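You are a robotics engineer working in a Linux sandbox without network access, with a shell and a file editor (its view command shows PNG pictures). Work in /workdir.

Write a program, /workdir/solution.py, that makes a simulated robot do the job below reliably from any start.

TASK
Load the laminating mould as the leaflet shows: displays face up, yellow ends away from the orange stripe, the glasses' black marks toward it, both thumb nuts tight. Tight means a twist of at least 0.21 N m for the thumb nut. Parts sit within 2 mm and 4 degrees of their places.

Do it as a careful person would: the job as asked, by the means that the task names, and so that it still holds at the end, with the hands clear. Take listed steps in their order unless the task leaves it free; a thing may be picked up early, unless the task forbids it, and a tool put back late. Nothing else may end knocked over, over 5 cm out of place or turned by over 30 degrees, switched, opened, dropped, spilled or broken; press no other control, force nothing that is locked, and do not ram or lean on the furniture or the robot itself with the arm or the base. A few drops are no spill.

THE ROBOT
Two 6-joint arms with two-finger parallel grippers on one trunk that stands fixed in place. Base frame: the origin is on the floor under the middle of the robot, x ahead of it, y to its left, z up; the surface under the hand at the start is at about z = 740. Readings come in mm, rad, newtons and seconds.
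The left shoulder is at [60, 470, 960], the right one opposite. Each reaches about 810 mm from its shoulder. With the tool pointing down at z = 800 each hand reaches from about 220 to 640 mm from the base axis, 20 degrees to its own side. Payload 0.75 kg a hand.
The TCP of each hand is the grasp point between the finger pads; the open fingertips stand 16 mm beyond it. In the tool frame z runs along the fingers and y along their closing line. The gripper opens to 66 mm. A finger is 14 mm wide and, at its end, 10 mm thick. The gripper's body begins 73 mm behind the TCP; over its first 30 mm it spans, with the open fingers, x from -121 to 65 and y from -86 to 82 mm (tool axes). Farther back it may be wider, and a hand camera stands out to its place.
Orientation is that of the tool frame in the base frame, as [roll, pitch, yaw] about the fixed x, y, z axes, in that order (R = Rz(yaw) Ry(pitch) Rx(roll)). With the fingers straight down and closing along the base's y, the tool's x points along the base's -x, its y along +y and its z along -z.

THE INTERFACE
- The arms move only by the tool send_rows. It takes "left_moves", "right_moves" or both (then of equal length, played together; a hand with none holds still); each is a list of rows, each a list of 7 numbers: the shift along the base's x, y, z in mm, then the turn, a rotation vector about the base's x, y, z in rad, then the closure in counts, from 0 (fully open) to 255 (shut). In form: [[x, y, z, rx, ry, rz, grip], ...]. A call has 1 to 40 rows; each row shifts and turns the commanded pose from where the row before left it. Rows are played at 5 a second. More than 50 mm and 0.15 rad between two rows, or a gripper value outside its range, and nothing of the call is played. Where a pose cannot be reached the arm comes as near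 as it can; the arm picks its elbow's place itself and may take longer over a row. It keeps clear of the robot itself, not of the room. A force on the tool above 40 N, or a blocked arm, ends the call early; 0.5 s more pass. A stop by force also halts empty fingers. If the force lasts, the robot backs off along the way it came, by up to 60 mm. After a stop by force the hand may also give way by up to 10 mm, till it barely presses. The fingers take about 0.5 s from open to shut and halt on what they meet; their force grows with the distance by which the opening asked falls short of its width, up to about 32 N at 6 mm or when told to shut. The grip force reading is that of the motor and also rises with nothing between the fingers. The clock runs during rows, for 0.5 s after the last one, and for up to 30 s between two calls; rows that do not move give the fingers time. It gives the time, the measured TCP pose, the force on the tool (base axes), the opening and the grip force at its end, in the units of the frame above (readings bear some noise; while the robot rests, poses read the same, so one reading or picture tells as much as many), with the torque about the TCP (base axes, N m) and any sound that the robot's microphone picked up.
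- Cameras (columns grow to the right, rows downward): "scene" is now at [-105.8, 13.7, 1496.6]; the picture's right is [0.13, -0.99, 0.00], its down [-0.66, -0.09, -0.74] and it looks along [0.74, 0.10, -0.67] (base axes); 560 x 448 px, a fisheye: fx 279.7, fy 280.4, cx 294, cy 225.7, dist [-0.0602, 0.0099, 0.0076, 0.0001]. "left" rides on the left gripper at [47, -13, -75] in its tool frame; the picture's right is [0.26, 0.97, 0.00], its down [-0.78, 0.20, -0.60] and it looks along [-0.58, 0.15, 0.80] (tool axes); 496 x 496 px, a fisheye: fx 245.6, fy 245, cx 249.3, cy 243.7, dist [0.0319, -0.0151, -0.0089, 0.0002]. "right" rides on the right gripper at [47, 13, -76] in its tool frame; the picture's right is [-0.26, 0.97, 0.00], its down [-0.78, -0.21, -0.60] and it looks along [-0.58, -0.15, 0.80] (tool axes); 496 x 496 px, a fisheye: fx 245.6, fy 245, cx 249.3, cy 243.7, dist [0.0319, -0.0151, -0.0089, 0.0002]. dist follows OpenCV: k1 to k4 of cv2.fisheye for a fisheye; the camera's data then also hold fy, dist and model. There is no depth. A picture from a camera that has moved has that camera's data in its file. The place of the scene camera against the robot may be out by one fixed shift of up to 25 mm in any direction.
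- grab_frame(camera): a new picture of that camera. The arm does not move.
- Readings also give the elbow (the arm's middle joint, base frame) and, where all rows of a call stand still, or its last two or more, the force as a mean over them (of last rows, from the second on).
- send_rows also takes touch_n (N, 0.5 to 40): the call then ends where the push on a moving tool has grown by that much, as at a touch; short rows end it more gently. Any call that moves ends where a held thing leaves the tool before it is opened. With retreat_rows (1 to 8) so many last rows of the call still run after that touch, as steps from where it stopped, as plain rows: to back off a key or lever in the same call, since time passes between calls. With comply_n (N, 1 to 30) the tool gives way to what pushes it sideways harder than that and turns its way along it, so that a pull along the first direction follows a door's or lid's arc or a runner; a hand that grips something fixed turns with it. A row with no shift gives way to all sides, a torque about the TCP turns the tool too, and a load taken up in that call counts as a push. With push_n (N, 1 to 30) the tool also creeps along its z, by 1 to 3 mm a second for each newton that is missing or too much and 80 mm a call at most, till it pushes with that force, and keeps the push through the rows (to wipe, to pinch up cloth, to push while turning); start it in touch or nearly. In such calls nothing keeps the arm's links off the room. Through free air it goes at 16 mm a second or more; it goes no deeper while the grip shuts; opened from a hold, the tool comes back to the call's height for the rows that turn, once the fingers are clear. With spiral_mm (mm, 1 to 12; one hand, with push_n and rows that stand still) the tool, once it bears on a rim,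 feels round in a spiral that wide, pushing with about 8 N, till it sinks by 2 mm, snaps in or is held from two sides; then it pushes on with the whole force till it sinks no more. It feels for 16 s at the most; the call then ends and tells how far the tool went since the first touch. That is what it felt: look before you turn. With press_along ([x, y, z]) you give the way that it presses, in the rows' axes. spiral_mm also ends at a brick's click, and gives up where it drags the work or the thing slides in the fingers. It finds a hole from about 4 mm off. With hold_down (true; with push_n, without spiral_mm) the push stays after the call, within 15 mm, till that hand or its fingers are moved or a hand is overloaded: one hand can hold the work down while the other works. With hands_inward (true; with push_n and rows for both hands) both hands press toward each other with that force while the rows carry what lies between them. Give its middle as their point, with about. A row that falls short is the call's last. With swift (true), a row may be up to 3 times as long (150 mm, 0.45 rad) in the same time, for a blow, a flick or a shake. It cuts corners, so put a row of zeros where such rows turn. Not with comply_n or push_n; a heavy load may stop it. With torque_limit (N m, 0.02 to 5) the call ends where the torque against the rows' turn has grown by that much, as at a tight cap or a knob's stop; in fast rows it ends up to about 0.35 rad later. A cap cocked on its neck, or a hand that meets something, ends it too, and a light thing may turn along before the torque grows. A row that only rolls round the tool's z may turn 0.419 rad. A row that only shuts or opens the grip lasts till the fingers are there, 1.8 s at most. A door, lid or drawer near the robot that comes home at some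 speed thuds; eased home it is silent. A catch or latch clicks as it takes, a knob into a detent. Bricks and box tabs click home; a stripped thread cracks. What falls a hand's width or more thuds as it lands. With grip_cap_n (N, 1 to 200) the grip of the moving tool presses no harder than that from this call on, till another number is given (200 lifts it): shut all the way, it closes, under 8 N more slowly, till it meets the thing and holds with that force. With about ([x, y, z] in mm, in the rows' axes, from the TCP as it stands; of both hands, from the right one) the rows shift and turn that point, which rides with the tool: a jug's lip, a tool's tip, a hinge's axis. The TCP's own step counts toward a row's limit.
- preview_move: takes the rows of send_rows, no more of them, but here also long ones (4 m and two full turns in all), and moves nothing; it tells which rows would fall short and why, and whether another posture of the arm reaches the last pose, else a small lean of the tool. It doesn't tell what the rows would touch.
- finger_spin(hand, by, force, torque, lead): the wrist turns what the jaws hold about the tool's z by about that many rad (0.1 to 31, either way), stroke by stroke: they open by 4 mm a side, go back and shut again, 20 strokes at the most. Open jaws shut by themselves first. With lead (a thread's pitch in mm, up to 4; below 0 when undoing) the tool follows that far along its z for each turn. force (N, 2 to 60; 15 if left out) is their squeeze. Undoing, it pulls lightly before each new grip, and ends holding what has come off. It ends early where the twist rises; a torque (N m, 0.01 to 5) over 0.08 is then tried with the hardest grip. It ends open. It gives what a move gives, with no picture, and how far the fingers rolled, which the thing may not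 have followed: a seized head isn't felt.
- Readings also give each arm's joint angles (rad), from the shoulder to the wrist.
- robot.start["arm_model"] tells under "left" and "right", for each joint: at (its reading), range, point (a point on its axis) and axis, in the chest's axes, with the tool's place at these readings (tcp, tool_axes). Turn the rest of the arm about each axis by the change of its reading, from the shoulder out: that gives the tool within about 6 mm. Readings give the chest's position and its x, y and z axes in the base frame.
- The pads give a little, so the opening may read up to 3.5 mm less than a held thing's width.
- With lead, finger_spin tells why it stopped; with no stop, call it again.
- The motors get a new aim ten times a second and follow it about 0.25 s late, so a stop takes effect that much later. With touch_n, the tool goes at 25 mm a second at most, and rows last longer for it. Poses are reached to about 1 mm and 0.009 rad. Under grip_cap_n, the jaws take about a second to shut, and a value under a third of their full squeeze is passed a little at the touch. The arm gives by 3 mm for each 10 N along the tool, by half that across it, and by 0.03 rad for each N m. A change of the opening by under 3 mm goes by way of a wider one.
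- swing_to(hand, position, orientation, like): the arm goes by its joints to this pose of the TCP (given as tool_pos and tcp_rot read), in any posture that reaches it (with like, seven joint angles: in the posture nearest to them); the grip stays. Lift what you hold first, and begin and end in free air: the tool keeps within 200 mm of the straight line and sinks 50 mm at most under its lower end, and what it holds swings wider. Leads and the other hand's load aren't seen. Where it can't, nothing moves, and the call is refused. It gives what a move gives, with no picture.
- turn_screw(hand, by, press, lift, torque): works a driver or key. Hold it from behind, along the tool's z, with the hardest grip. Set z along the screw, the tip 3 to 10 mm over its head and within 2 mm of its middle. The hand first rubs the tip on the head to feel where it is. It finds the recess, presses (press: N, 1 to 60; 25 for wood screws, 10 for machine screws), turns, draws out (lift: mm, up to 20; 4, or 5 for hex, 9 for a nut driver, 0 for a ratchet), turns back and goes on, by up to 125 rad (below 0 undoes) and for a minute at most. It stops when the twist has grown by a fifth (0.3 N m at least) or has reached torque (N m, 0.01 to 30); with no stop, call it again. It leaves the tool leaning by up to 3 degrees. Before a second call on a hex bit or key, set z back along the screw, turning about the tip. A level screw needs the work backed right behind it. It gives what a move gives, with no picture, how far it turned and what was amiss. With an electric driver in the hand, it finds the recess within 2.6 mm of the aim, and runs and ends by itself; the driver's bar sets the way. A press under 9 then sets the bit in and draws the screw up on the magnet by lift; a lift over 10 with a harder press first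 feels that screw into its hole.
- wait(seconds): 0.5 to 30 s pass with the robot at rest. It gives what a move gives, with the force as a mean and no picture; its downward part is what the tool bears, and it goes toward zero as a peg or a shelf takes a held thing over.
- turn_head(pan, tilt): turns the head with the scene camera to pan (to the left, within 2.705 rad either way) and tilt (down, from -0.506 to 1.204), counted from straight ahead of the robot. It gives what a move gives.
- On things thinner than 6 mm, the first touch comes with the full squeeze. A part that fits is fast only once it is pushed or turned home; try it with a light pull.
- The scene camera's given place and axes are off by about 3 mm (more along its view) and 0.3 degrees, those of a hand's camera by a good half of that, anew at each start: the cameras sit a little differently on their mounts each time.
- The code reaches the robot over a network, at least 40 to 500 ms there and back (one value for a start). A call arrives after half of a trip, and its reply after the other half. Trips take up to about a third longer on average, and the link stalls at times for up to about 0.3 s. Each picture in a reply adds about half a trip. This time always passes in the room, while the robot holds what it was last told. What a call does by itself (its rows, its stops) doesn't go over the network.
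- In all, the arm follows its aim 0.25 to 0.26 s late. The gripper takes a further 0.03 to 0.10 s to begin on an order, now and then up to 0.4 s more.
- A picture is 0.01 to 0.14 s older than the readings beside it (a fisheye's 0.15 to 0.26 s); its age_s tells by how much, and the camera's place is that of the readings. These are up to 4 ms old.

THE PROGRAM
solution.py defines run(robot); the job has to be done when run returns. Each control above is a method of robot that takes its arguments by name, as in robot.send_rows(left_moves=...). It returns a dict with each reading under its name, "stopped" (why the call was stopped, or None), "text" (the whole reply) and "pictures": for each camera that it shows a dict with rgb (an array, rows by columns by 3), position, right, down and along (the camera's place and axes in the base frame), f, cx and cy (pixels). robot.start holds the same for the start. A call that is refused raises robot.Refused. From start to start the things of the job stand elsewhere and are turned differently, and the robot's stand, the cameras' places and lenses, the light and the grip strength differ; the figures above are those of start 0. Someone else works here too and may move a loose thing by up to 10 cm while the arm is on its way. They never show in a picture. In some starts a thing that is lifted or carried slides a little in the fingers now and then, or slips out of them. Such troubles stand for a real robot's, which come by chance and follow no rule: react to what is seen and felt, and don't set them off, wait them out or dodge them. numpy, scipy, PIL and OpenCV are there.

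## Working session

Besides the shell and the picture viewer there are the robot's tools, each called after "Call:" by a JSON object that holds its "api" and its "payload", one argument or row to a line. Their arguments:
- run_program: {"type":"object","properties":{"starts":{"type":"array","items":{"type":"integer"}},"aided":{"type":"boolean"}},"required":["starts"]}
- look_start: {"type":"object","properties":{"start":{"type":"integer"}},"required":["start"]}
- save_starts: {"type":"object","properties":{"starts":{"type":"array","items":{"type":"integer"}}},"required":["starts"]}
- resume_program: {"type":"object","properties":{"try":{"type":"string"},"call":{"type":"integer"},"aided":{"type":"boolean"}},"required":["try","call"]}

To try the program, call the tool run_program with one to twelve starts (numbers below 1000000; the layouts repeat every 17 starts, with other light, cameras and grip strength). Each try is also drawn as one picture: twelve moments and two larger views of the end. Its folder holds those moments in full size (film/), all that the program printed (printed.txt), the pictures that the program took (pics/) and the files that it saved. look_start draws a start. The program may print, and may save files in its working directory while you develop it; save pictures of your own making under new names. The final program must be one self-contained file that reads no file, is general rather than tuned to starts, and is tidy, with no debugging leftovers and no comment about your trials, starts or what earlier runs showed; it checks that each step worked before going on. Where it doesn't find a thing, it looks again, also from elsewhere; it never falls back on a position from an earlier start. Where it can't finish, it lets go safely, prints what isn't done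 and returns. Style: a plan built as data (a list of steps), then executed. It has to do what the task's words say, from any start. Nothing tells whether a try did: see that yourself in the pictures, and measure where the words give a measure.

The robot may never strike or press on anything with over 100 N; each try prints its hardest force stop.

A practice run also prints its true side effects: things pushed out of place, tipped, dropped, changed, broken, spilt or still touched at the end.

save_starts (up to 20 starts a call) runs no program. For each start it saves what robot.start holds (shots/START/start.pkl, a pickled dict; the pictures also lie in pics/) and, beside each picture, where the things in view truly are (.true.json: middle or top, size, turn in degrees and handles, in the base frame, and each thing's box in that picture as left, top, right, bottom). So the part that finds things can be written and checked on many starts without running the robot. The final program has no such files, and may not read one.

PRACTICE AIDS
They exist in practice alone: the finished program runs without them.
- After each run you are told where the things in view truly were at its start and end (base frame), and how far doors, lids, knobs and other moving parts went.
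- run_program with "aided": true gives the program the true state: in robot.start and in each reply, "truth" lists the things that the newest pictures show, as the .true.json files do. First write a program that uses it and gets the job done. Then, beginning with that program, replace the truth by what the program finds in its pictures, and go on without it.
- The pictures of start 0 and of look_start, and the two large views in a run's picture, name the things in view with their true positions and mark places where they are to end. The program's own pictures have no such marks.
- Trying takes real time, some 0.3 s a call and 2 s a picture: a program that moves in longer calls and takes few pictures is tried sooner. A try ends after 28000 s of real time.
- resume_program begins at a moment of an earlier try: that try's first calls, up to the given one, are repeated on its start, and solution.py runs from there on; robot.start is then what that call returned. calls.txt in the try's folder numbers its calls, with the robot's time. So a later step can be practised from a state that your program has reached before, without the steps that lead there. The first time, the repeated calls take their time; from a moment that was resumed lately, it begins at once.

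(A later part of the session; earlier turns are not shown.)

```bash
cd /workdir && cat src/35_fit.py src/37_find.py src/40_linkage.py src/45_belief.py
```

```text
# ---------------------------------------------------------------- fitting a shape to a picture

def unhidden(view, points, blockers):
    """Which of the points, given in the camera's frame, the picture shows."""
    keep = view.shows(view.project(points))
    for body, place, margin, beyond in blockers:
        back = inv(place)
        keep[keep] = ~body.hides(back[:3, 3], apply(back, points[keep] * (1 + beyond)), margin)
    return keep


class Edges:
    """The edge samples of a shape as they should appear, for its pose T in the camera's frame."""

    def __init__(self, view, shape, T, blockers=(), most=700):
        eye = inv(T)[:3, 3]
        i = shape.visible(eye)
        points = apply(T, shape.points[i])
        pixels = view.project(points)
        pick = np.flatnonzero(unhidden(view, points, blockers))
        stride = max(1.0, len(pick) / most)
        pick = pick[(np.arange(int(len(pick) / stride)) * stride).astype(int)]
        self.index = i = i[pick]
        self.pixels, points = pixels[pick], points[pick]
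        moved = np.stack([view.project(points + 0.01 * axis) - self.pixels for axis in T[:3, :3].T], 2) / 0.01
        self.flow = np.concatenate([moved, np.cross(shape.points[i][:, None], moved)], 2)
        along = np.einsum("nij,nj->ni", moved, shape.along[i])
        self.weight = np.minimum(norm(along) * shape.length[i] * stride, 8.0)
        self.along = unit(along)
        self.inward = self.along[:, ::-1] * [1, -1]
        outward = np.einsum("nij,nj->ni", moved, shape.outward[i])
        self.inward *= np.where((outward * self.inward).sum(1) > 0, -1, 1)[:, None]
        self.J = np.einsum("ni,nij->nj", self.inward, self.flow)
        sight = eye - shape.points[i]
        outline = (sight * shape.n1[i]).sum(1) * (sight * shape.n2[i]).sum(1) < 0
        self.cue = np.where(outline | shape.marked[i], shape.cue[i], ANY)

    def find(self, view, reach):
        """Offset and contrast of the likeliest edge of the picture across each sample."""
        s = np.arange(-reach - 0.75, reach + 0.76, 0.25)
        line = self.pixels[:, None] + s[:, None] * self.inward[:, None]
        profile = sum(view.sample(line + k * self.along[:, None]) for k in (-1, 0, 1)) / 3
        step, s = profile[:, 4:] - profile[:, :-4], s[3:-3]
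        size = np.where(self.cue[:, None] == ANY, norm(step) / 1.73, np.einsum("nkc,nc->nk", step, MIXES[self.cue]))
        a, b, c = size[:, :-2], size[:, 1:-1], size[:, 2:]
        rank = np.where((b >= a) & (b > c) & (b > 1.5), np.sqrt(np.abs(b)) * np.exp(-(s / reach) ** 2), 0)
        best = np.arange(len(rank)), rank.argmax(1)
        a, b, c = a[best], b[best], c[best]
        offset = s[best[1]] + 0.25 * np.clip(0.5 * (a - c) / np.minimum(a - 2 * b + c, -1e-6), -1, 1)
        return offset, np.where(rank[best] > 0, b, 0)


@dataclass
class Fit:
    T: np.ndarray           # pose in the camera's frame
    info: np.ndarray        # inverse covariance that the picture alone gives
    length: float           # of the edges that should be seen, in pixels
    support: float          # of those that were found
    cost: float             # squared distance from the prior, in standard deviations

    @property
    def share(self):
        return self.support / self.length


def search(view, shape, T, cov, blockers, keep=3):
    """The few poses near T at which the shape's edges lie best on those of the picture."""
    e = Edges(view, shape, T, blockers, most=220)
    if len(e.index) < 8:
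        return []
    random = np.random.default_rng(0)
    stiffness = e.J.T @ e.J / len(e.J)
    wander = np.sqrt(np.trace(stiffness @ cov))
    if wander < 1.0:
        return [T]
    prior = np.linalg.inv(cov)
    facing = np.rint(np.arctan2(e.inward[:, 1], e.inward[:, 0]) * 8 / np.pi).astype(int) % 16
    weight = e.weight / e.weight.sum() / 255
    flow = e.flow.astype(np.float32)
    corner = np.maximum(e.pixels.min(0) - 3 * wander - 6, -1).round()
    span = np.minimum(e.pixels.max(0) + 3 * wander + 6, view.clear.shape[::-1]) - corner

    @functools.cache
    def maps(cue, cell):
        return view.edge_maps(cue, corner, (span / cell).astype(int) + 2, cell)

    def score(d, blur):
        d, cell = d.astype(np.float32), round(blur / 1.3)
        x, y = (np.clip((e.pixels[:, k] - corner[k] + d @ flow[:, k].T) / cell + 0.5, 0, span[k] / cell + 1).astype(int) for k in (0, 1))
        total = -0.004 * ((d @ prior) * d).sum(1)
        for cue in np.unique(e.cue):
            k = e.cue == cue
            total += maps(cue, cell)[facing[k], y[:, k], x[:, k]] @ weight[k]
        return total

    def distinct(d, blur, count):
        d = d[np.argsort(-score(d, blur))[:400]]
        chosen = []
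        while len(d) and len(chosen) < count:
            chosen.append(d[0])
            d = d[(((d - d[0]) @ stiffness) * (d - d[0])).sum(1) > (0.6 * blur) ** 2]
        return np.array(chosen)

    blurs = [b for b in (5.0, 2.5, 1.3) if b < max(wander, 1.4)]
    d = random.standard_normal((int(np.clip(300 * wander, 600, 4000)), 6)) @ np.linalg.cholesky(cov).T * 1.2
    d[0] = 0
    for blur, count in zip(blurs, (24, 12, 8)[-len(blurs):]):
        d = distinct(d, blur, count)
        for size in (1.0, 0.7, 0.5, 0.35):
            steps = np.linalg.cholesky(np.linalg.inv(prior + 6 * stiffness / (size * 1.5 * blur) ** 2))
            tries = d[:, None] + random.standard_normal((len(d), 40, 6)) @ steps.T
            tries[:, 0] = d
            d = tries[np.arange(len(d)), score(tries.reshape(-1, 6), blur).reshape(len(d), -1).argmax(1)]
    return [T @ nudge(x) for x in distinct(d, 1.3, keep)]


def refine(view, shape, T, start, cov, blockers):
    """Draws the pose from start onto the nearest edges; T and cov are the prior."""
    prior, now = np.linalg.inv(cov), start
    for reach in (4.0, 3.0, 2.0, 1.5):
        e = Edges(view, shape, now, blockers)
        if len(e.index) < 8:
            return None
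        offset, contrast = e.find(view, reach)
        strength = contrast ** 2 / (contrast ** 2 + 5.0 ** 2)
        trust = e.weight / (3.0 + e.weight.sum() / 150) / 0.3 ** 2
        d, back = np.zeros(6), between(now, T)
        for _ in range(4):
            close = 1 / (1 + ((offset - e.J @ d) / (0.3 * reach)) ** 2)
            w = strength * close * trust
            info = e.J.T @ (e.J * w[:, None])
            d = np.linalg.solve(info + prior, e.J.T @ (w * offset) + prior @ back)
        now = now @ nudge(d)
    found = (strength * np.exp(-((offset - e.J @ d) / 1.0) ** 2) * e.weight).sum()
    back = between(T, now)
    return Fit(now, info, e.weight.sum(), found, back @ prior @ back)


def fit(view, shape, T, cov, blockers=()):
    """The best pose of the shape near T, or None where too little of it is in the picture."""
    fits = [refine(view, shape, T, start, cov, blockers) for start in search(view, shape, T, cov, blockers)]
    return max((f for f in fits if f), key=lambda f: f.share - 0.003 * f.cost, default=None)


# ---------------------------------------------------------------- finding shapes anywhere on the table

@functools.cache
def stencil(kind):
    """Samples of the edges that a thing shows from above: places, inward directions and cues."""
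    shape = kind.shape
    i = shape.visible(np.array([0, 0, 1e4]))
    i = i[(np.abs(shape.points[i, 2] - kind.level) < 4.5) & (np.abs(shape.along[i, 2]) < 0.1)]
    i = i if kind.big else i[shape.cue[i] != ANY]
    run = np.cumsum(shape.length[i])
    i = i[np.searchsorted(run, (np.arange(90) + 0.5) * run[-1] / 90)]
    return shape.points[i, :2], np.arctan2(-shape.outward[i, 1], -shape.outward[i, 0]), shape.cue[i]


def candidates(view, kind, low, high, known):
    """The poses between two corners at which a thing may lie in the picture, each with a score.
    Big things are sought in the head's pictures, small ones in those of the hands."""
    points, inward, cues = stencil(kind)
    floor, cell = TABLE + 8 * (kind in SHEETS), 3.5 if kind.big else 1.5 if kind.shape.radius < 50 else 2.0
    cells = lattice(np.arange(low[0], high[0] + 19, 20), np.arange(low[1], high[1] + 19, 20), (floor,))
    cells = cells[view.worth(cells) > (0 if kind.big else 0.35)]
    if len(cells) < 2 or kind.big != (view.T[2, 3] > TABLE + 550):
        return []
    low, high = cells.min(0)[:2] - 10, cells.max(0)[:2] + 10
    rim = int(norm(points).max() / cell) + 2
    plan = view.from_above(low - rim * cell, high + rim * cell, floor + kind.level, cell)
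    window = low - rim * cell, plan.clear.shape, floor + kind.level, cell
    plan.clear[view.shadows(known, *window)] = 0
    under = view.shadows([thing for thing in known if thing.kind in SHEETS and kind in SHEETS], *window) * np.uint8(70)
    maps = {cue: np.maximum(plan.edge_maps(cue, 0, under.shape[::-1]), under) for cue in set(cues)}
    height, width = np.array(plan.clear.shape) - 2 * rim
    best, yaws = np.zeros((height, width), np.uint16), np.zeros((height, width))
    for yaw in np.arange(*kind.turned, min(2.4 / rim, 0.17)):
        total = np.zeros_like(best)
        cells = np.rint(points @ turns(2, yaw)[:2, :2].T / cell).astype(int) + rim
        for (x, y), k, cue in zip(cells, np.rint((inward + yaw) * 8 / np.pi).astype(int) % 16, cues):
            total += maps[cue][k, y:y + height, x:x + width]
        yaws[total > best] = yaw
        np.maximum(best, total, out=best)
    rows, columns = np.nonzero((best == cv2.dilate(best, np.ones((7, 7), np.uint8))) & (best > 0.15 * 255 * len(points)))
    found = [(best[r, c] / 255 / len(points), flat(*(low + cell * np.array([c, r])), floor, yaws[r, c])) for r, c in zip(rows, columns)]
    return sorted(found, key=lambda f: -f[0])[:kind.count + 3 + 10 * under.any()]


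def facing(view, kind, T, blockers=()):
    """From 2, if the thing's mark is at the end where the pose T has it, to -2, if it is at the other."""
    on, beside, mix = kind.mark
    verdict = 0.0
    for sign, end in ((1, T), (-1, T @ HALF_TURN)):
        a, b = apply(end, on), apply(end, beside)
        keep = unhidden(view, a, blockers) & unhidden(view, b, blockers)
        if keep.sum() >= 3:
            near = np.array([view.project(apply(end, on[keep] + [0, y, 0])) for y in (-1.2, 0, 1.2)])
            contrast = np.median((view.sample(near) @ mix).max(0) - view.sample(view.project(b[keep])) @ mix)
            verdict += sign * np.clip(2 * contrast - 1, -1, 1)
    return verdict

# ---------------------------------------------------------------- the arms' geometry

def turns(axis, angles):
    """Rotation matrices about one base axis, for an array of angles."""
    i, j = (axis + 1) % 3, (axis + 2) % 3
    R = np.zeros(np.shape(angles) + (3, 3))
    R[..., axis, axis] = 1
    R[..., i, i] = R[..., j, j] = np.cos(angles)
    R[..., j, i] = np.sin(angles)
    R[..., i, j] = -R[..., j, i]
    return R


def poses(R, p):
    T = np.zeros(np.shape(R)[:-2] + (4, 4))
    T[..., :3, :3], T[..., :3, 3], T[..., 3, 3] = R, p, 1
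    return T


class Linkage:
    """Waist, shoulder, elbow and a wrist whose three axes meet. Works on arrays of postures."""

    def __init__(self, model, chest):
        self.used = [i for i, (low, high) in enumerate(model["range"]) if high > low]
        self.low, self.high = np.array(model["range"])[self.used].T
        _, shoulder, elbow, _, wrist, _ = np.array(model["point"])[self.used]
        self.shoulder = shoulder + chest
        self.upper, self.fore, self.hand = norm(elbow - shoulder), norm(wrist - elbow), norm(model["tcp"] - wrist)
        self.signs = np.where([1, 0, 0, 1, 0, 1], -np.sign(model["axis"][0][2]), 1)
        q = self.angles(model["at"])
        heading = rot((0, 0, q[0])) @ (elbow - shoulder)
        self.crook = np.arctan2(heading[0], heading[2]) - q[1]

    def angles(self, readings):
        """The readings, counted alike for both arms."""
        return np.array(readings)[self.used] * self.signs

    def chain(self, q):
        """The tool's pose, and a point on each joint's axis with that axis."""
        q = np.moveaxis(q, -1, 0)
        waist = turns(2, -q[0])
        fore = waist @ turns(1, q[1] + q[2])
        rolled = fore @ turns(2, -q[3])
        R = rolled @ turns(1, q[4]) @ turns(2, -q[5])
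        elbow = self.shoulder + self.upper * (waist @ turns(1, q[1] + self.crook))[..., 2]
        wrist = elbow + self.fore * fore[..., 2]
        shoulder = np.broadcast_to(self.shoulder, wrist.shape)
        points = np.stack([shoulder, shoulder, elbow, wrist, wrist, wrist], -2)
        axes = np.stack([-waist[..., 2], waist[..., 1], waist[..., 1], -fore[..., 2], rolled[..., 1], -R[..., 2]], -2)
        return poses(R, wrist + self.hand * R[..., 2]), points, axes

    def tool(self, q):
        return self.chain(q)[0]

    def jacobian(self, q):
        """How the tool is nudged, in its own frame, by each joint."""
        T, points, axes = self.chain(q)
        return np.r_[T[:3, :3].T @ np.cross(axes, T[:3, 3] - points).T, T[:3, :3].T @ axes.T]

    def weight(self, q):
        """Roughly the torque (N m) of the arm's own weight on each joint."""
        T, points, axes = self.chain(q)
        shoulder, elbow, wrist = points[..., 1, :], points[..., 2, :], points[..., 3, :]
        masses = ((2, (shoulder + elbow) / 2, 0.8), (3, (elbow + wrist) / 2, 0.7), (6, wrist + 90 * T[..., :3, 2], 0.8))
        torque = np.zeros(np.shape(q))
        for joints, centre, kg in masses:
            moment = np.cross(centre[..., None, :] - points, [0, 0, -0.00981 * kg])
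            torque[..., :joints] += (moment * axes).sum(-1)[..., :joints]
        return torque

    def solve(self, T):
        """Joint angles for tool poses, with the elbow up and the wrist bent down."""
        d = T[..., :3, 3] - self.hand * T[..., :3, 2] - self.shoulder
        span = norm(d)
        bend = np.arccos(np.clip((span ** 2 - self.upper ** 2 - self.fore ** 2) / (2 * self.upper * self.fore), -1, 1))
        lift = np.arctan2(self.fore * np.sin(bend), self.upper + self.fore * np.cos(bend))
        upper = np.arctan2(norm(d[..., :2]), d[..., 2]) - lift
        waist = -np.arctan2(d[..., 1], d[..., 0])
        W = np.swapaxes(turns(2, -waist) @ turns(1, upper + bend), -1, -2) @ T[..., :3, :3]
        return np.stack([waist, upper - self.crook, bend + self.crook, -np.arctan2(W[..., 1, 2], W[..., 0, 2]),
                         np.arccos(np.clip(W[..., 2, 2], -1, 1)), -np.arctan2(W[..., 2, 1], -W[..., 2, 0])], -1)

    def room(self, q):
        """How far (rad) a posture stays from the joints' ends, the straight elbow and the straight wrist."""
        low = np.maximum(self.low + 0.03, [-2, -2, self.crook + 0.15, -2.2, 0.2, -4])
        high = np.minimum(self.high - [0.03, 0.012, 0.3, 0.03, 0.05, 0.03], [2, 4, 4, 2.2, 4, 4])
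        return np.minimum(q - low, high - q).min(-1)

# ---------------------------------------------------------------- what is known, and how well

class Belief:
    """One Gaussian over the errors of the arms and cameras and the poses of the things."""

    def __init__(self):
        self.cov = np.zeros((0, 0))
        self.members = []

    def enrol(self, member, cov):
        member.slot = np.arange(len(cov)) + len(self.cov)
        self.cov = np.pad(self.cov, (0, len(cov)))
        self.members.append(member)
        self.reset(member.slot, cov)

    def reset(self, slot, cov):
        self.cov[slot] = self.cov[:, slot] = 0
        self.loosen(slot, cov)

    def loosen(self, slot, cov):
        self.cov[np.ix_(slot, slot)] += cov

    def step(self, frame, local, slot=None):
        """A frame within a frame. Each is a pose, and how the errors nudge it."""
        J = adjoint(inv(local)) @ frame[1]
        if slot is not None:
            J[:, slot] += np.eye(6)
        return frame[0] @ local, J

    def base(self):
        return np.eye(4), np.zeros((6, len(self.cov)))

    def relative(self, outer, inner):
        """The pose of one frame in another, how the errors nudge it, and its covariance."""
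        (A, Ja), (B, Jb) = outer(), inner()
        T = inv(A) @ B
        H = Jb - adjoint(inv(T)) @ Ja
        return T, H, H @ self.cov @ H.T + spread(0.02, 0.005)

    def learn(self, outer, inner, T, info, noise):
        """Takes in a fit: T is the pose found under this belief widened by noise, info what the picture added."""
        now, H, cov = self.relative(outer, inner)
        T = now @ nudge(cov @ np.linalg.solve(cov + noise, between(now, T)))
        for _ in range(3):
            now, H, cov = self.relative(outer, inner)
            change = self.cov @ H.T @ np.linalg.solve(cov, between(now, T))
            for member in self.members:
                member.correct(change[member.slot])
        link = self.cov @ H.T
        self.cov -= link @ np.linalg.solve(np.eye(6) + info @ (cov + noise), info) @ link.T
        self.cov = (self.cov + self.cov.T) / 2

    def measure(self, outer, inner, T, cov):
        """Takes in that one frame stands at T in the other, give or take cov."""
        now, _, prior = self.relative(outer, inner)
        found = now @ nudge(prior @ np.linalg.solve(prior + cov, between(now, T)))
        self.learn(outer, inner, found, np.linalg.inv(cov), 0)


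class Thing:
    """A thing on the table. Its pose is kept in the frame of what carries it: the table, the mould or a hand."""

    def __init__(self, belief, kind, T, cov):
        self.belief, self.kind, self.shape = belief, kind, kind.shape
        self.carrier, self.local = None, T
        self.under = []         # the sheets that lie on it
        self.ends = 0.0         # how sure it is which end is which
        self.fresh = False      # whether it was seen from close by since it last moved
        self.misses = 0         # how often a hand has failed to take it
        self.shoves = 0         # how often it was drawn along
        belief.enrol(self, cov)

    def correct(self, d):
        self.local = self.local @ nudge(d)

    def frame(self):
        return self.belief.step(self.carrier.frame() if self.carrier else self.belief.base(), self.local, self.slot)

    @property
    def T(self):
        return self.carrier.T @ self.local if self.carrier else self.local

    def hand_to(self, carrier):
        self.local, H, _ = self.belief.relative(carrier.frame if carrier else self.belief.base, self.frame)
        self.carrier, cov = carrier, self.belief.cov
        cov[self.slot] = H @ cov
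        cov[:, self.slot] = cov @ H.T

    def turn(self, by):
        """Takes the thing's frame to be turned by that much against what it was."""
        self.local, A, cov = self.local @ by, adjoint(inv(by)), self.belief.cov
        cov[self.slot] = A @ cov[self.slot]
        cov[:, self.slot] = cov[:, self.slot] @ A.T

    def loosen(self, mm, degrees):
        self.belief.loosen(self.slot, spread(mm, degrees))

    def put(self, local, mm, degrees):
        self.local = local
        self.belief.reset(self.slot, spread(mm, degrees))
```

```bash
cd /workdir && cat src/50_arm.py src/55_ground.py src/60_bench.py
```

```text
# ---------------------------------------------------------------- driving an arm

class Servo:
    """Learns how far the command has to lead the joints, for their sag and their friction."""

    def __init__(self, linkage, q):
        self.linkage = linkage
        self.sag = -np.array([0, 3.2, 3.0, 12.0, 10.0, 0]) / 1000
        self.band = np.array([5.3, 12.5, 6.2, 2.6, 2.3, 5.3]) / 1000
        self.aim = self.command(q, 0)
        self.cov = np.diag(np.r_[np.zeros(6), 0.3 * self.sag, 0.2 * self.band + 0.0005] ** 2)
        self.doubt(4.0)

    def doubt(self, mm):
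        self.cov[:6, :6] += spread(mm, mm / 7)

    def command(self, q, ways):
        """The pose to ask for, so that the joints get to q, each moving its way (-1, 0 or 1)."""
        c = np.clip(q + self.sag * self.linkage.weight(q) + self.band * ways, self.linkage.low, self.linkage.high - 0.004)
        return self.linkage.tool(c)

    def learn(self, aim, q, ways):
        """Compares the joints with the command that led them there."""
        weight, c = self.linkage.weight(q), self.linkage.solve(aim)
        axes = np.eye(6)
        axes[:3, :3] = aim[:3, :3].T
        joints = np.linalg.solve(self.linkage.jacobian(c), axes)
        H = np.c_[-joints, np.diag(weight), np.diag(ways)]
        miss = c - q - self.sag * weight - self.band * ways
        noise = np.diag(np.where(ways == 0, self.band + 0.001, 0.0013) ** 2) + joints @ spread(0.6, 0.14) @ joints.T
        if miss @ np.linalg.solve(H @ self.cov @ H.T + noise, miss) > 20:
            self.doubt(3.0)
        gain = self.cov @ H.T @ np.linalg.inv(H @ self.cov @ H.T + noise)
        self.cov -= gain @ H @ self.cov
        d = gain @ miss
        self.aim = pose(self.aim[:3, :3] @ rot(d[3:6]), self.aim[:3, 3] + d[:3])
        self.sag, self.band = self.sag + d[6:12], np.maximum(self.band + d[12:], 0.001)


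class Arm:
    """One arm with its hand and camera. Poses are true ones, postures are readings."""

    PLAY = np.diag((np.array([0.8, 0.8, 1.0, 1.5, 1.5, 1.5]) / 1000) ** 2)

    def __init__(self, robot, hand, belief):
        self.robot, self.hand, self.belief = robot, hand, belief
        start = robot.start
        self.linkage = Linkage(start["arm_model"][hand], np.round(np.array(start["chest position"]), -1))
        self.read(start)
        self.servo = Servo(self.linkage, self.q)
        self.grip, self.load, self.hold = 0, None, None
        side = np.sign(self.linkage.shoulder[1])
        self.parked = self.linkage.solve(pose(rot((0, 0, 0.5 * side)) @ DOWN, self.linkage.shoulder + [210, 130 * side, 60]))
        self.lens = View(start["pictures"][hand])
        self.eye = inv(self.linkage.tool(self.q)) @ self.lens.T
        # The errors: each joint's offset, its play just now, its give under the arm's weight; the camera's mount.
        self.error = np.zeros((3, 6))
        deviations = np.r_[[0.02, 0.02, 0.02, 0.04, 0.04, 0.04], np.zeros(6), [0, 0.001, 0.001, 0.01, 0.01, 0], [1.8, 1.8, 2.5], [0.005] * 3]
        belief.enrol(self, np.diag(deviations ** 2))
        belief.reset(self.slot[6:12], self.PLAY)
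        self.find_fingers(self.lens)
        mask_gripper(self.lens, self.eye, OPEN)

    def correct(self, d):
        self.error += d[:18].reshape(3, 6)
        self.eye = self.eye @ nudge(d[18:])

    def read(self, reply):
        self.q = self.linkage.angles(reply[self.hand + "_joint angles"])
        self.gap = reply[self.hand + "_finger_gap"]
        self.reply = reply

    def bias(self, q):
        return self.error[0] + self.error[2] * self.linkage.weight(q)

    def pose_at(self, q):
        return self.linkage.tool(q + self.bias(q))

    def solve(self, T):
        q = self.linkage.solve(T)
        return q - self.bias(q)

    def frame(self, earlier=None):
        """The tool's frame now, or in an earlier posture."""
        q, play = (self.q, 1) if earlier is None or earlier is self.q else (earlier, 0)
        q = q + self.bias(q) + play * self.error[1]
        J, joints = np.zeros((6, len(self.belief.cov))), self.linkage.jacobian(q)
        J[:, self.slot[:18]] = np.c_[joints, play * joints, joints * self.linkage.weight(q)]
        return self.linkage.tool(q), J

    def camera(self, earlier=None):
        return self.belief.step(self.frame(earlier), self.eye, self.slot[18:])

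    @property
    def T(self):
        return self.frame()[0]

    def load_points(self):
        """The outside of what the hand holds, in the tool frame."""
        return apply(self.load.local, skin(self.load.shape)) if self.load else None

    def find_fingers(self, view):
        """Learns how the camera sits on the hand from the fingers in its picture."""
        T, _, cov = self.belief.relative(self.camera, self.frame)
        found = fit(view, finger_lines(self.gap), T, cov + spread(0.3, 0.3))
        if found and found.share > 0.3:
            self.belief.learn(self.camera, self.frame, found.T, found.info, spread(0.3, 0.3))

    def picture(self):
        view = View(self.robot.grab_frame(camera=self.hand)["pictures"][self.hand], functools.partial(self.camera, self.q))
        mask_gripper(view, self.eye, self.gap)
        return view

    def send(self, aims, grips, **options):
        """Plays commanded poses. Tells whether all of them were played."""
        rows = []
        for aim, grip in zip(aims, grips):
            step = np.r_[aim[:3, 3] - self.servo.aim[:3, 3], rotvec(aim[:3, :3] @ self.servo.aim[:3, :3].T)]
            parts = int(max(norm(step[:3]) / 49, norm(step[3:]) / 0.148)) + 1
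            rows += [[*(step / parts).tolist(), int(grip)]] * parts
            self.servo.aim, self.grip = aim, grip
        for first in range(0, len(rows), 40):
            self.take(self.robot.send_rows(**{self.hand + "_moves": rows[first:first + 40]}, **options))
            if self.reply["stopped"] or "out of reach" in self.reply["text"]:
                self.lose_aim()
                return False
        return True

    def take(self, reply):
        before = self.q
        self.read(reply)
        moved = np.flatnonzero(np.abs(self.q - before) > 0.002)
        self.error[1, moved] = 0
        self.belief.reset(self.slot[6 + moved], self.PLAY[np.ix_(moved, moved)])
        self.servo.doubt(min(1.0, 0.1 + 1.5 * np.abs(self.q - before).max()))

    def lose_aim(self):
        self.servo.aim = self.linkage.tool(self.q)
        self.servo.doubt(6.0)

    def follow(self, path, pace, free=True):
        """Moves through the postures, at pace mm a row at the most and gently at both ends."""
        path = np.vstack([self.q, path])
        tools = self.linkage.tool(path)
        steps = np.maximum(norm(np.diff(tools[:, :3, 3], axis=0)), 330 * norm(np.diff(tools[:, :3, :3], axis=0)).max(1))
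        run = np.r_[0, np.cumsum(steps + 1e-6)]
        marks, stride = [0.0], 0.0
        while marks[-1] < run[-1]:
            stride = min(pace, 2.2 * stride + 6, 0.6 * (run[-1] - marks[-1]) + 1.5)
            marks.append(marks[-1] + stride)
        path = np.array([np.interp(marks, run, joint) for joint in path.T]).T
        recent = path[1:] - path[np.maximum(np.arange(len(path) - 1) - 2, 0)]
        ahead = path[np.minimum(np.arange(1, len(path)) + 2, len(path) - 1)] - path[:-1]
        ways = np.where(np.abs(ahead) > 0.004, np.sign(ahead), np.sign(recent) * (np.abs(recent) > 0.0012))
        aims = list(self.servo.command(path[1:], ways))
        lead = aims[-1]
        aims += [lead, self.servo.command(path[-1], 0)] if free else [lead]
        before = self.q
        played = self.send(aims, [self.grip] * len(aims))
        if played and free:
            self.servo.learn(lead, self.q, ways[-1] * (np.abs(self.q - before) > 0.001))
        return played

    def line(self, T):
        """Postures along the straight way to a pose."""
        start = self.pose_at(self.q)
        d = between(start, T)
        count = int(max(norm(d[:3]) / 5, norm(d[3:]) / 0.03)) + 1
        return self.solve(np.array([start @ nudge(d * (k + 1) / count) for k in range(count)]))

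    def settle(self, T, within=0.8, tries=3):
        """Brings the tool to a pose close by. Gives how far off it stays (mm, a turn counted at 60 mm)."""
        for attempt in range(tries + 1):
            d = between(self.T, T)
            off = np.hypot(norm(d[:3]), 60 * norm(d[3:]))
            if off < within or attempt == tries:
                return off
            self.follow(self.line(T) - self.error[1], 12)

    def jaws(self, gap, rows=2, **options):
        grip = round(255 * (1 - np.clip(gap / OPEN, 0, 1)))
        self.send([self.servo.aim] * rows, [grip] * rows, **options)


class Head:
    """The scene camera, whose place is out by one shift."""

    def __init__(self, robot, belief):
        self.robot, self.belief, self.error = robot, belief, np.zeros(6)
        belief.enrol(self, spread(13, 0.3))

    def correct(self, d):
        self.error += d

    def camera(self, T):
        J = np.zeros((6, len(self.belief.cov)))
        J[:, self.slot] = np.eye(6)
        J[:3, self.slot[:3]] = T[:3, :3].T
        return shift(*self.error[:3]) @ T @ pose(rot(self.error[3:])), J

    def picture(self, pan, tilt):
        self.robot.turn_head(pan=pan, tilt=tilt)
        self.robot.wait(seconds=0.5)
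        view = View(self.robot.grab_frame(camera="scene")["pictures"]["scene"])
        view.camera = functools.partial(self.camera, view.T)
        return view

# ---------------------------------------------------------------- room to move

def along_edges(corners, step):
    """Points on the lines between all corners of a convex body, one for each cell of that size."""
    pairs = np.array(list(itertools.combinations(corners, 2)))
    t = np.linspace(0, 1, 2 + int(2 * norm(pairs[:, 0] - pairs[:, 1]).max() / step))[:, None]
    points = np.r_[corners, (pairs[:, :1] + t * (pairs[:, 1:] - pairs[:, :1])).reshape(-1, 3)]
    return points[np.unique(np.floor(points / step), axis=0, return_index=True)[1]]


@functools.cache
def skin(shape):
    """Points on the underside of a shape."""
    low, high = shape.corners.min(0), shape.corners.max(0)
    grid = lattice(*(np.linspace(a + 0.3, b - 0.3, int((b - a) / 6) + 2) for a, b in zip(low[:2], high[:2])), (0,))
    columns = grid[:, None] + np.outer(np.arange(0, high[2]), [0, 0, 1])
    inside = shape.depth(columns.reshape(-1, 3) + [0, 0, 0.05]).reshape(len(grid), -1) > 0
    return columns[np.arange(len(grid)), inside.argmax(1)][inside.any(1)]


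def lattice(*axes):
    return np.array(list(itertools.product(*axes)), float)


TIP = 16.5
FINGERTIP = lattice(np.linspace(-7, 7, 5), np.linspace(0, 10, 4), (TIP, 10, 3))
FINGER = np.vstack([along_edges(part, 8.0) for part in FINGER_PARTS])
FINGER = np.r_[FINGER[FINGER[:, 2] < 0], lattice((-7, 0, 7), (0, 5, 10), (-4, -11))]
BODY = lattice(np.linspace(-121, 65, 12), np.linspace(-86, 86, 11), (-73, -103))


SHEET_FACE = lattice(np.linspace(-28.7, 28.7, 29), np.linspace(-62.7, 62.7, 41), (0,))
SHEET_FACE = SHEET_FACE[norm(np.maximum(np.abs(SHEET_FACE[:, :2]) - [22.6, 56.6], 0)) < 6.4]


def both_fingers(points, gap):
    return np.r_[on_finger(points, 1, gap), on_finger(points, -1, gap)]


class Ground:
    """A map of the things' heights, one cell to a millimetre."""

    CORNER, SIZE = np.array([50, -850]), (900, 1700)

    def __init__(self, things, floor=TABLE):
        self.maps = {0: np.full(self.SIZE, floor, np.float32)}
        for thing in things:
            self.paint(thing.shape, thing.T)

    def paint(self, shape, T):
        for solid in shape.solids:
            corners = apply(T, solid.points)[:, :2] - self.CORNER
            low, high = np.maximum(corners.min(0).astype(int), 0), np.minimum(corners.max(0).astype(int) + 2, self.SIZE)
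            if (high <= low).any():
                continue
            inside = np.zeros(high - low, np.uint8)
            cv2.fillConvexPoly(inside, cv2.convexHull(np.rint((corners - low)[:, ::-1]).astype(np.int32)), 1)
            i, j = np.nonzero(inside)
            planes = solid.planes * [1, 1, 1, -1] @ inv(T)
            planes = planes[planes[:, 2] > 0.3]
            z = (-(np.c_[i, j] + low + self.CORNER) @ planes[:, :2].T - planes[:, 3]) / planes[:, 2]
            np.maximum.at(self.maps[0], (i + low[0], j + low[1]), z.min(1, initial=apply(T, solid.points)[:, 2].max()))

    def height(self, points, grow=0):
        """The greatest height within grow mm of each point."""
        if grow not in self.maps:
            self.maps[grow] = cv2.dilate(self.maps[0], cv2.getStructuringElement(cv2.MORPH_ELLIPSE, (2 * grow + 1,) * 2))
        i, j = (np.clip(points[..., k] + (0.5 - self.CORNER[k]), 0, self.SIZE[k] - 1).astype(np.int32) for k in (0, 1))
        return self.maps[grow][i, j]

    def over(self, T, points, grow):
        """For each pose, how high the points that ride on it stay over the ground."""
        T = T.astype(np.float32)
        placed = points.astype(np.float32) @ np.swapaxes(T[..., :3, :3], -1, -2) + T[..., None, :3, 3]
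        return (placed[..., 2] - self.height(placed, grow)).min(-1)

    def over_hand(self, T, gap, grow=2):
        """The same for the hand without its fingertips."""
        return np.minimum(self.over(T, both_fingers(FINGER, gap), grow + 1), self.over(T, BODY, 12) - 4)

    def over_all(self, T, gap, load=None, grow=12):
        points = both_fingers(FINGERTIP, gap)
        if load is not None:
            points = np.r_[points, load]
        return np.minimum(self.over(T, points, grow), self.over_hand(T, gap, grow - 1))

    def resting(self, T, stiffness):
        """The pose near T in which a sheet lies on the ground; stiffness keeps its tilt near that of T."""
        points = apply(T, SHEET_FACE)
        rises = np.float32(np.c_[self.height(points) - T[2, 3], T[:2, 3] - points[:, :2]])
        start = slope = -T[:2, 2] / T[2, 2]
        for step in (0.025, 0.006, 0.0015):
            slopes = slope + step * lattice(range(-4, 5), range(-4, 5))
            heights = (np.float32(np.c_[np.ones(len(slopes)), slopes]) @ rises.T).max(1)
            best = (heights + stiffness * norm(slopes - start) ** 2).argmin()
            slope = slopes[best]
        return pose(rot(np.cross(T[:3, 2], unit(np.r_[-slope, 1]))) @ T[:3, :3], T[:3, 3] + [0, 0, heights[best]])

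# ---------------------------------------------------------------- the bench: arms, things, looking and travelling

class Trouble(Exception):
    """A step did not go as meant."""


class Lost(Trouble):
    """A thing is not where it was thought to be."""

    def __init__(self, thing):
        super().__init__(f"the {thing.kind.name} is not where it should be")
        self.thing = thing


def sight_noise(T):
    """What a picture cannot be trusted with, for a thing at T in the camera's frame."""
    way, far = unit(inv(T)[:3, 3]), norm(T[:3, 3])
    noise = spread(0.05 + 0.0012 * far, 0.15)
    noise[:3, :3] += np.outer(way, way) * (0.004 * far) ** 2
    return noise


class Bench:
    """What the robot knows of its table, and its ways of looking and of getting about."""

    def __init__(self, robot):
        self.robot, self.belief = robot, Belief()
        self.arms = [Arm(robot, hand, self.belief) for hand in HANDS]
        self.head = Head(robot, self.belief)
        self.things, self.mould, self.top = [], None, None
        self.random = np.random.default_rng(0)

    def add(self, kind, T, cov):
        self.things.append(Thing(self.belief, kind, T, cov))
        return self.things[-1]

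    def forget(self, thing):
        self.things.remove(thing)
        self.uncover(thing)

    def neighbours(self, thing, within=150):
        return [t for t in self.all(GUIDE, NUT, *SHEETS) if t is not thing and t.carrier is None and norm(t.T[:2, 3] - thing.T[:2, 3]) < within]

    def uncover(self, sheet):
        """Takes note that a sheet no longer lies on others."""
        for thing in self.things:
            thing.under = [other for other in thing.under if other is not sheet]

    def all(self, *kinds):
        return [thing for thing in self.things if thing.kind in kinds]

    def ground(self, *without, floor=TABLE):
        return Ground([t for t in self.things if t not in without and t.carrier not in self.arms], floor)

    def covers(self, sheet):
        """The sheets that lie on one, and those on them."""
        found = list(sheet.under)
        for cover in found:
            found += [other for other in cover.under if other not in found and other is not sheet]
        return found

    def lay(self, sheet):
        """Takes in that a loose sheet rests on what is under it, if that agrees with what was seen."""
        above = [other for other in self.all(*SHEETS) if other.carrier is None and sheet not in other.under and other is not sheet]
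        T = self.ground(sheet, *above).resting(sheet.T, 400)
        noise = spread([30, 30, 0.7], [1.0, 0.6, 30])
        d, cov = between(sheet.T, T), self.belief.relative(self.belief.base, sheet.frame)[2]
        note('  lay', sheet.kind.name, d[2:5] * [1, 57, 57], d @ np.linalg.solve(cov + noise, d))
        if d @ np.linalg.solve(cov + noise, d) < 25:
            self.belief.measure(self.belief.base, sheet.frame, T, noise)

    def blockers(self, view, T, shape, but=None, through=()):
        """What may hide a shape at T in the camera's frame. Things in through do so even from just behind it."""
        camera, centre = inv(view.camera()[0]), apply(T, shape.centre)
        found = []
        for thing in self.things:
            place = camera @ thing.T
            other = apply(place, thing.shape.centre)
            apart = np.arccos(np.clip(unit(centre) @ unit(other), -1, 1))
            if thing is not but and apart < 1.2 * (shape.radius / norm(centre) + thing.shape.radius / norm(other)):
                found.append((thing.shape, place, *((2.0, 0.2) if thing in through else (-0.2, 0))))
        return found

    def sight(self, view, thing, least=0.5):
        """Fits a thing to a picture and, if the fit is good, learns from it. Gives the fit and whether it was good."""
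        T, _, cov = self.belief.relative(view.camera, thing.frame)
        noise = sight_noise(T) + spread(3, 1) * (thing.kind is BOARD)
        blockers = self.blockers(view, T, thing.shape, thing, thing.under)
        found = fit(view, thing.shape, T, cov + noise, blockers)
        good = bool(found) and found.share > least and found.support > 60 and found.cost < 30
        if found:
            note('  fit', thing.kind.name, 'share', found.share, 'sup', int(found.support), 'cost', found.cost, between(T, found.T) * [1, 1, 1, 57, 57, 57], '' if good else 'BAD')
        if good:
            self.belief.learn(view.camera, thing.frame, found.T, found.info, noise)
        if good and thing.kind.mark:
            thing.ends = 0.7 * thing.ends + facing(view, thing.kind, found.T, blockers)
            if thing.ends < -0.5 and thing.kind in SHEETS:
                thing.turn(HALF_TURN)
                thing.ends *= -1
        return found, good

    def travel(self, arm, goal, margin=20):
        """Moves to a posture, no higher than it takes to pass over everything. The other arm makes way first."""
        for other in self.arms:
            if other is not arm and goal is not arm.parked and np.abs(other.q - other.parked).max() > 0.1:
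                self.travel(other, other.parked)
        path = arm.q + (goal - arm.q) * np.linspace(0, 1, 60)[:, None]
        tools = arm.pose_at(path)
        room = self.ground(floor=TABLE + 20 * (np.ptp(tools[:, :2, 3], axis=0).max() > 60)).over_all(tools, arm.gap, arm.load_points())
        run = np.r_[0, np.cumsum(norm(np.diff(tools[:, :3, 3], axis=0)) + 100 * norm(np.diff(tools[:, :3, :3], axis=0)).max(1))]
        wanted = np.minimum(margin, np.maximum(np.minimum(room[0] + run / 2, room[-1] + (run[-1] - run) / 2), 8))
        lift = np.maximum(np.maximum(wanted - room, 0) - 0.5 * np.abs(run[:, None] - run), 0).max(1)
        tools = np.concatenate([shift(z=h) @ T[None] for T, h in [(tools[0], lift[0] / 2), *zip(tools, lift), (tools[-1], lift[-1] / 2)]])
        path = np.vstack([arm.solve(tools), goal])
        return arm.follow(path, 30 if arm.load else 45)

    def outlooks(self, arm, centres, near, far, count=3000):
        """Random postures from which the hand's camera has one of the points in the free part of its picture."""
        draw, centres = self.random.uniform, self.random.choice(centres, count)
        heading = np.arctan2(*(centres - arm.linkage.shoulder).T[1::-1]) + draw(-1.2, 1.2, count)
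        R = turns(2, heading) @ turns(1, draw(-0.9, 0.3, count)) @ DOWN @ turns(2, draw(-np.pi, np.pi, count))
        ways = unit(np.c_[draw(-0.5, 0.35, count), draw(-0.4, 0.4, count), np.ones(count)])
        offsets = arm.eye[:3, 3] + ways * draw(near, far, count)[:, None]
        q = arm.solve(poses(R, centres - np.einsum("nij,nj->ni", R, offsets)))
        q = q[arm.linkage.room(q) > 0.02]
        return q[self.ground().over_all(arm.pose_at(q), arm.gap, arm.load_points()) > 25]

    def prospects(self, arm, q, points):
        """For each posture and point: whether the picture would show it, how steeply and from how far."""
        cameras = arm.pose_at(q) @ arm.eye
        sights = points - cameras[:, None, :3, 3]
        return arm.lens.shows(arm.lens.project(sights @ cameras[:, :3, :3])), -unit(sights)[..., 2], norm(sights)

    def view_of(self, arm, points, near, far, earlier=()):
        """Takes a picture of the points from a posture that is not far away and differs from the earlier ones."""
        q = self.outlooks(arm, points.mean(0)[None], near, far)
        if not len(q):
            raise Trouble("no place to look from")
        shown, steep, distance = self.prospects(arm, q, points)
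        score = (shown * steep * np.sqrt(near / distance)).mean(1) - 0.03 * norm((q - arm.q) * [2, 2, 2, 1, 1, 0.6])
        for other in earlier:
            score -= 0.4 * np.exp(-norm((q - other) * [2, 2, 2, 1.5, 1.5, 0.7]) ** 2)
        self.travel(arm, q[score.argmax()])
        return arm.picture()

    def survey(self, low, high):
        """Takes pictures with the hands' cameras, till they show each place between two corners twice."""
        cells = lattice(np.arange(low[0], high[0], 25), np.arange(low[1], high[1], 25), (TABLE + 10,))
        cells = cells[Ground(self.all(BOARD)).height(cells, 12) <= TABLE]
        wanting, views = np.full(len(cells), 2.0), []
        for arm in sorted(self.arms, key=lambda a: -norm(a.q - a.parked)):
            side = cells[:, 1] * np.sign(arm.linkage.shoulder[1]) > -30
            if not side.any():
                continue
            q = self.outlooks(arm, cells[side], 220, 330)
            shown, steep, distance = self.prospects(arm, q, cells)
            worth = shown * np.clip((steep - 0.6) / 0.2, 0, 1) * np.clip((420 - distance) / 120, 0, 1)
            chosen = []
            while len(chosen) < 9:
                gain = np.minimum(worth, wanting)[:, side].sum(1)
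                if gain.max() < 6:
                    break
                chosen.append(q[gain.argmax()])
                wanting = np.maximum(wanting - worth[gain.argmax()], 0)
                worth[norm(q - chosen[-1]) < 0.4] = 0
            while chosen:
                self.travel(arm, chosen.pop(np.argmin([norm(goal - arm.q) for goal in chosen])))
                views.append(arm.picture())
                self.sight(views[-1], self.mould)
        return views
```

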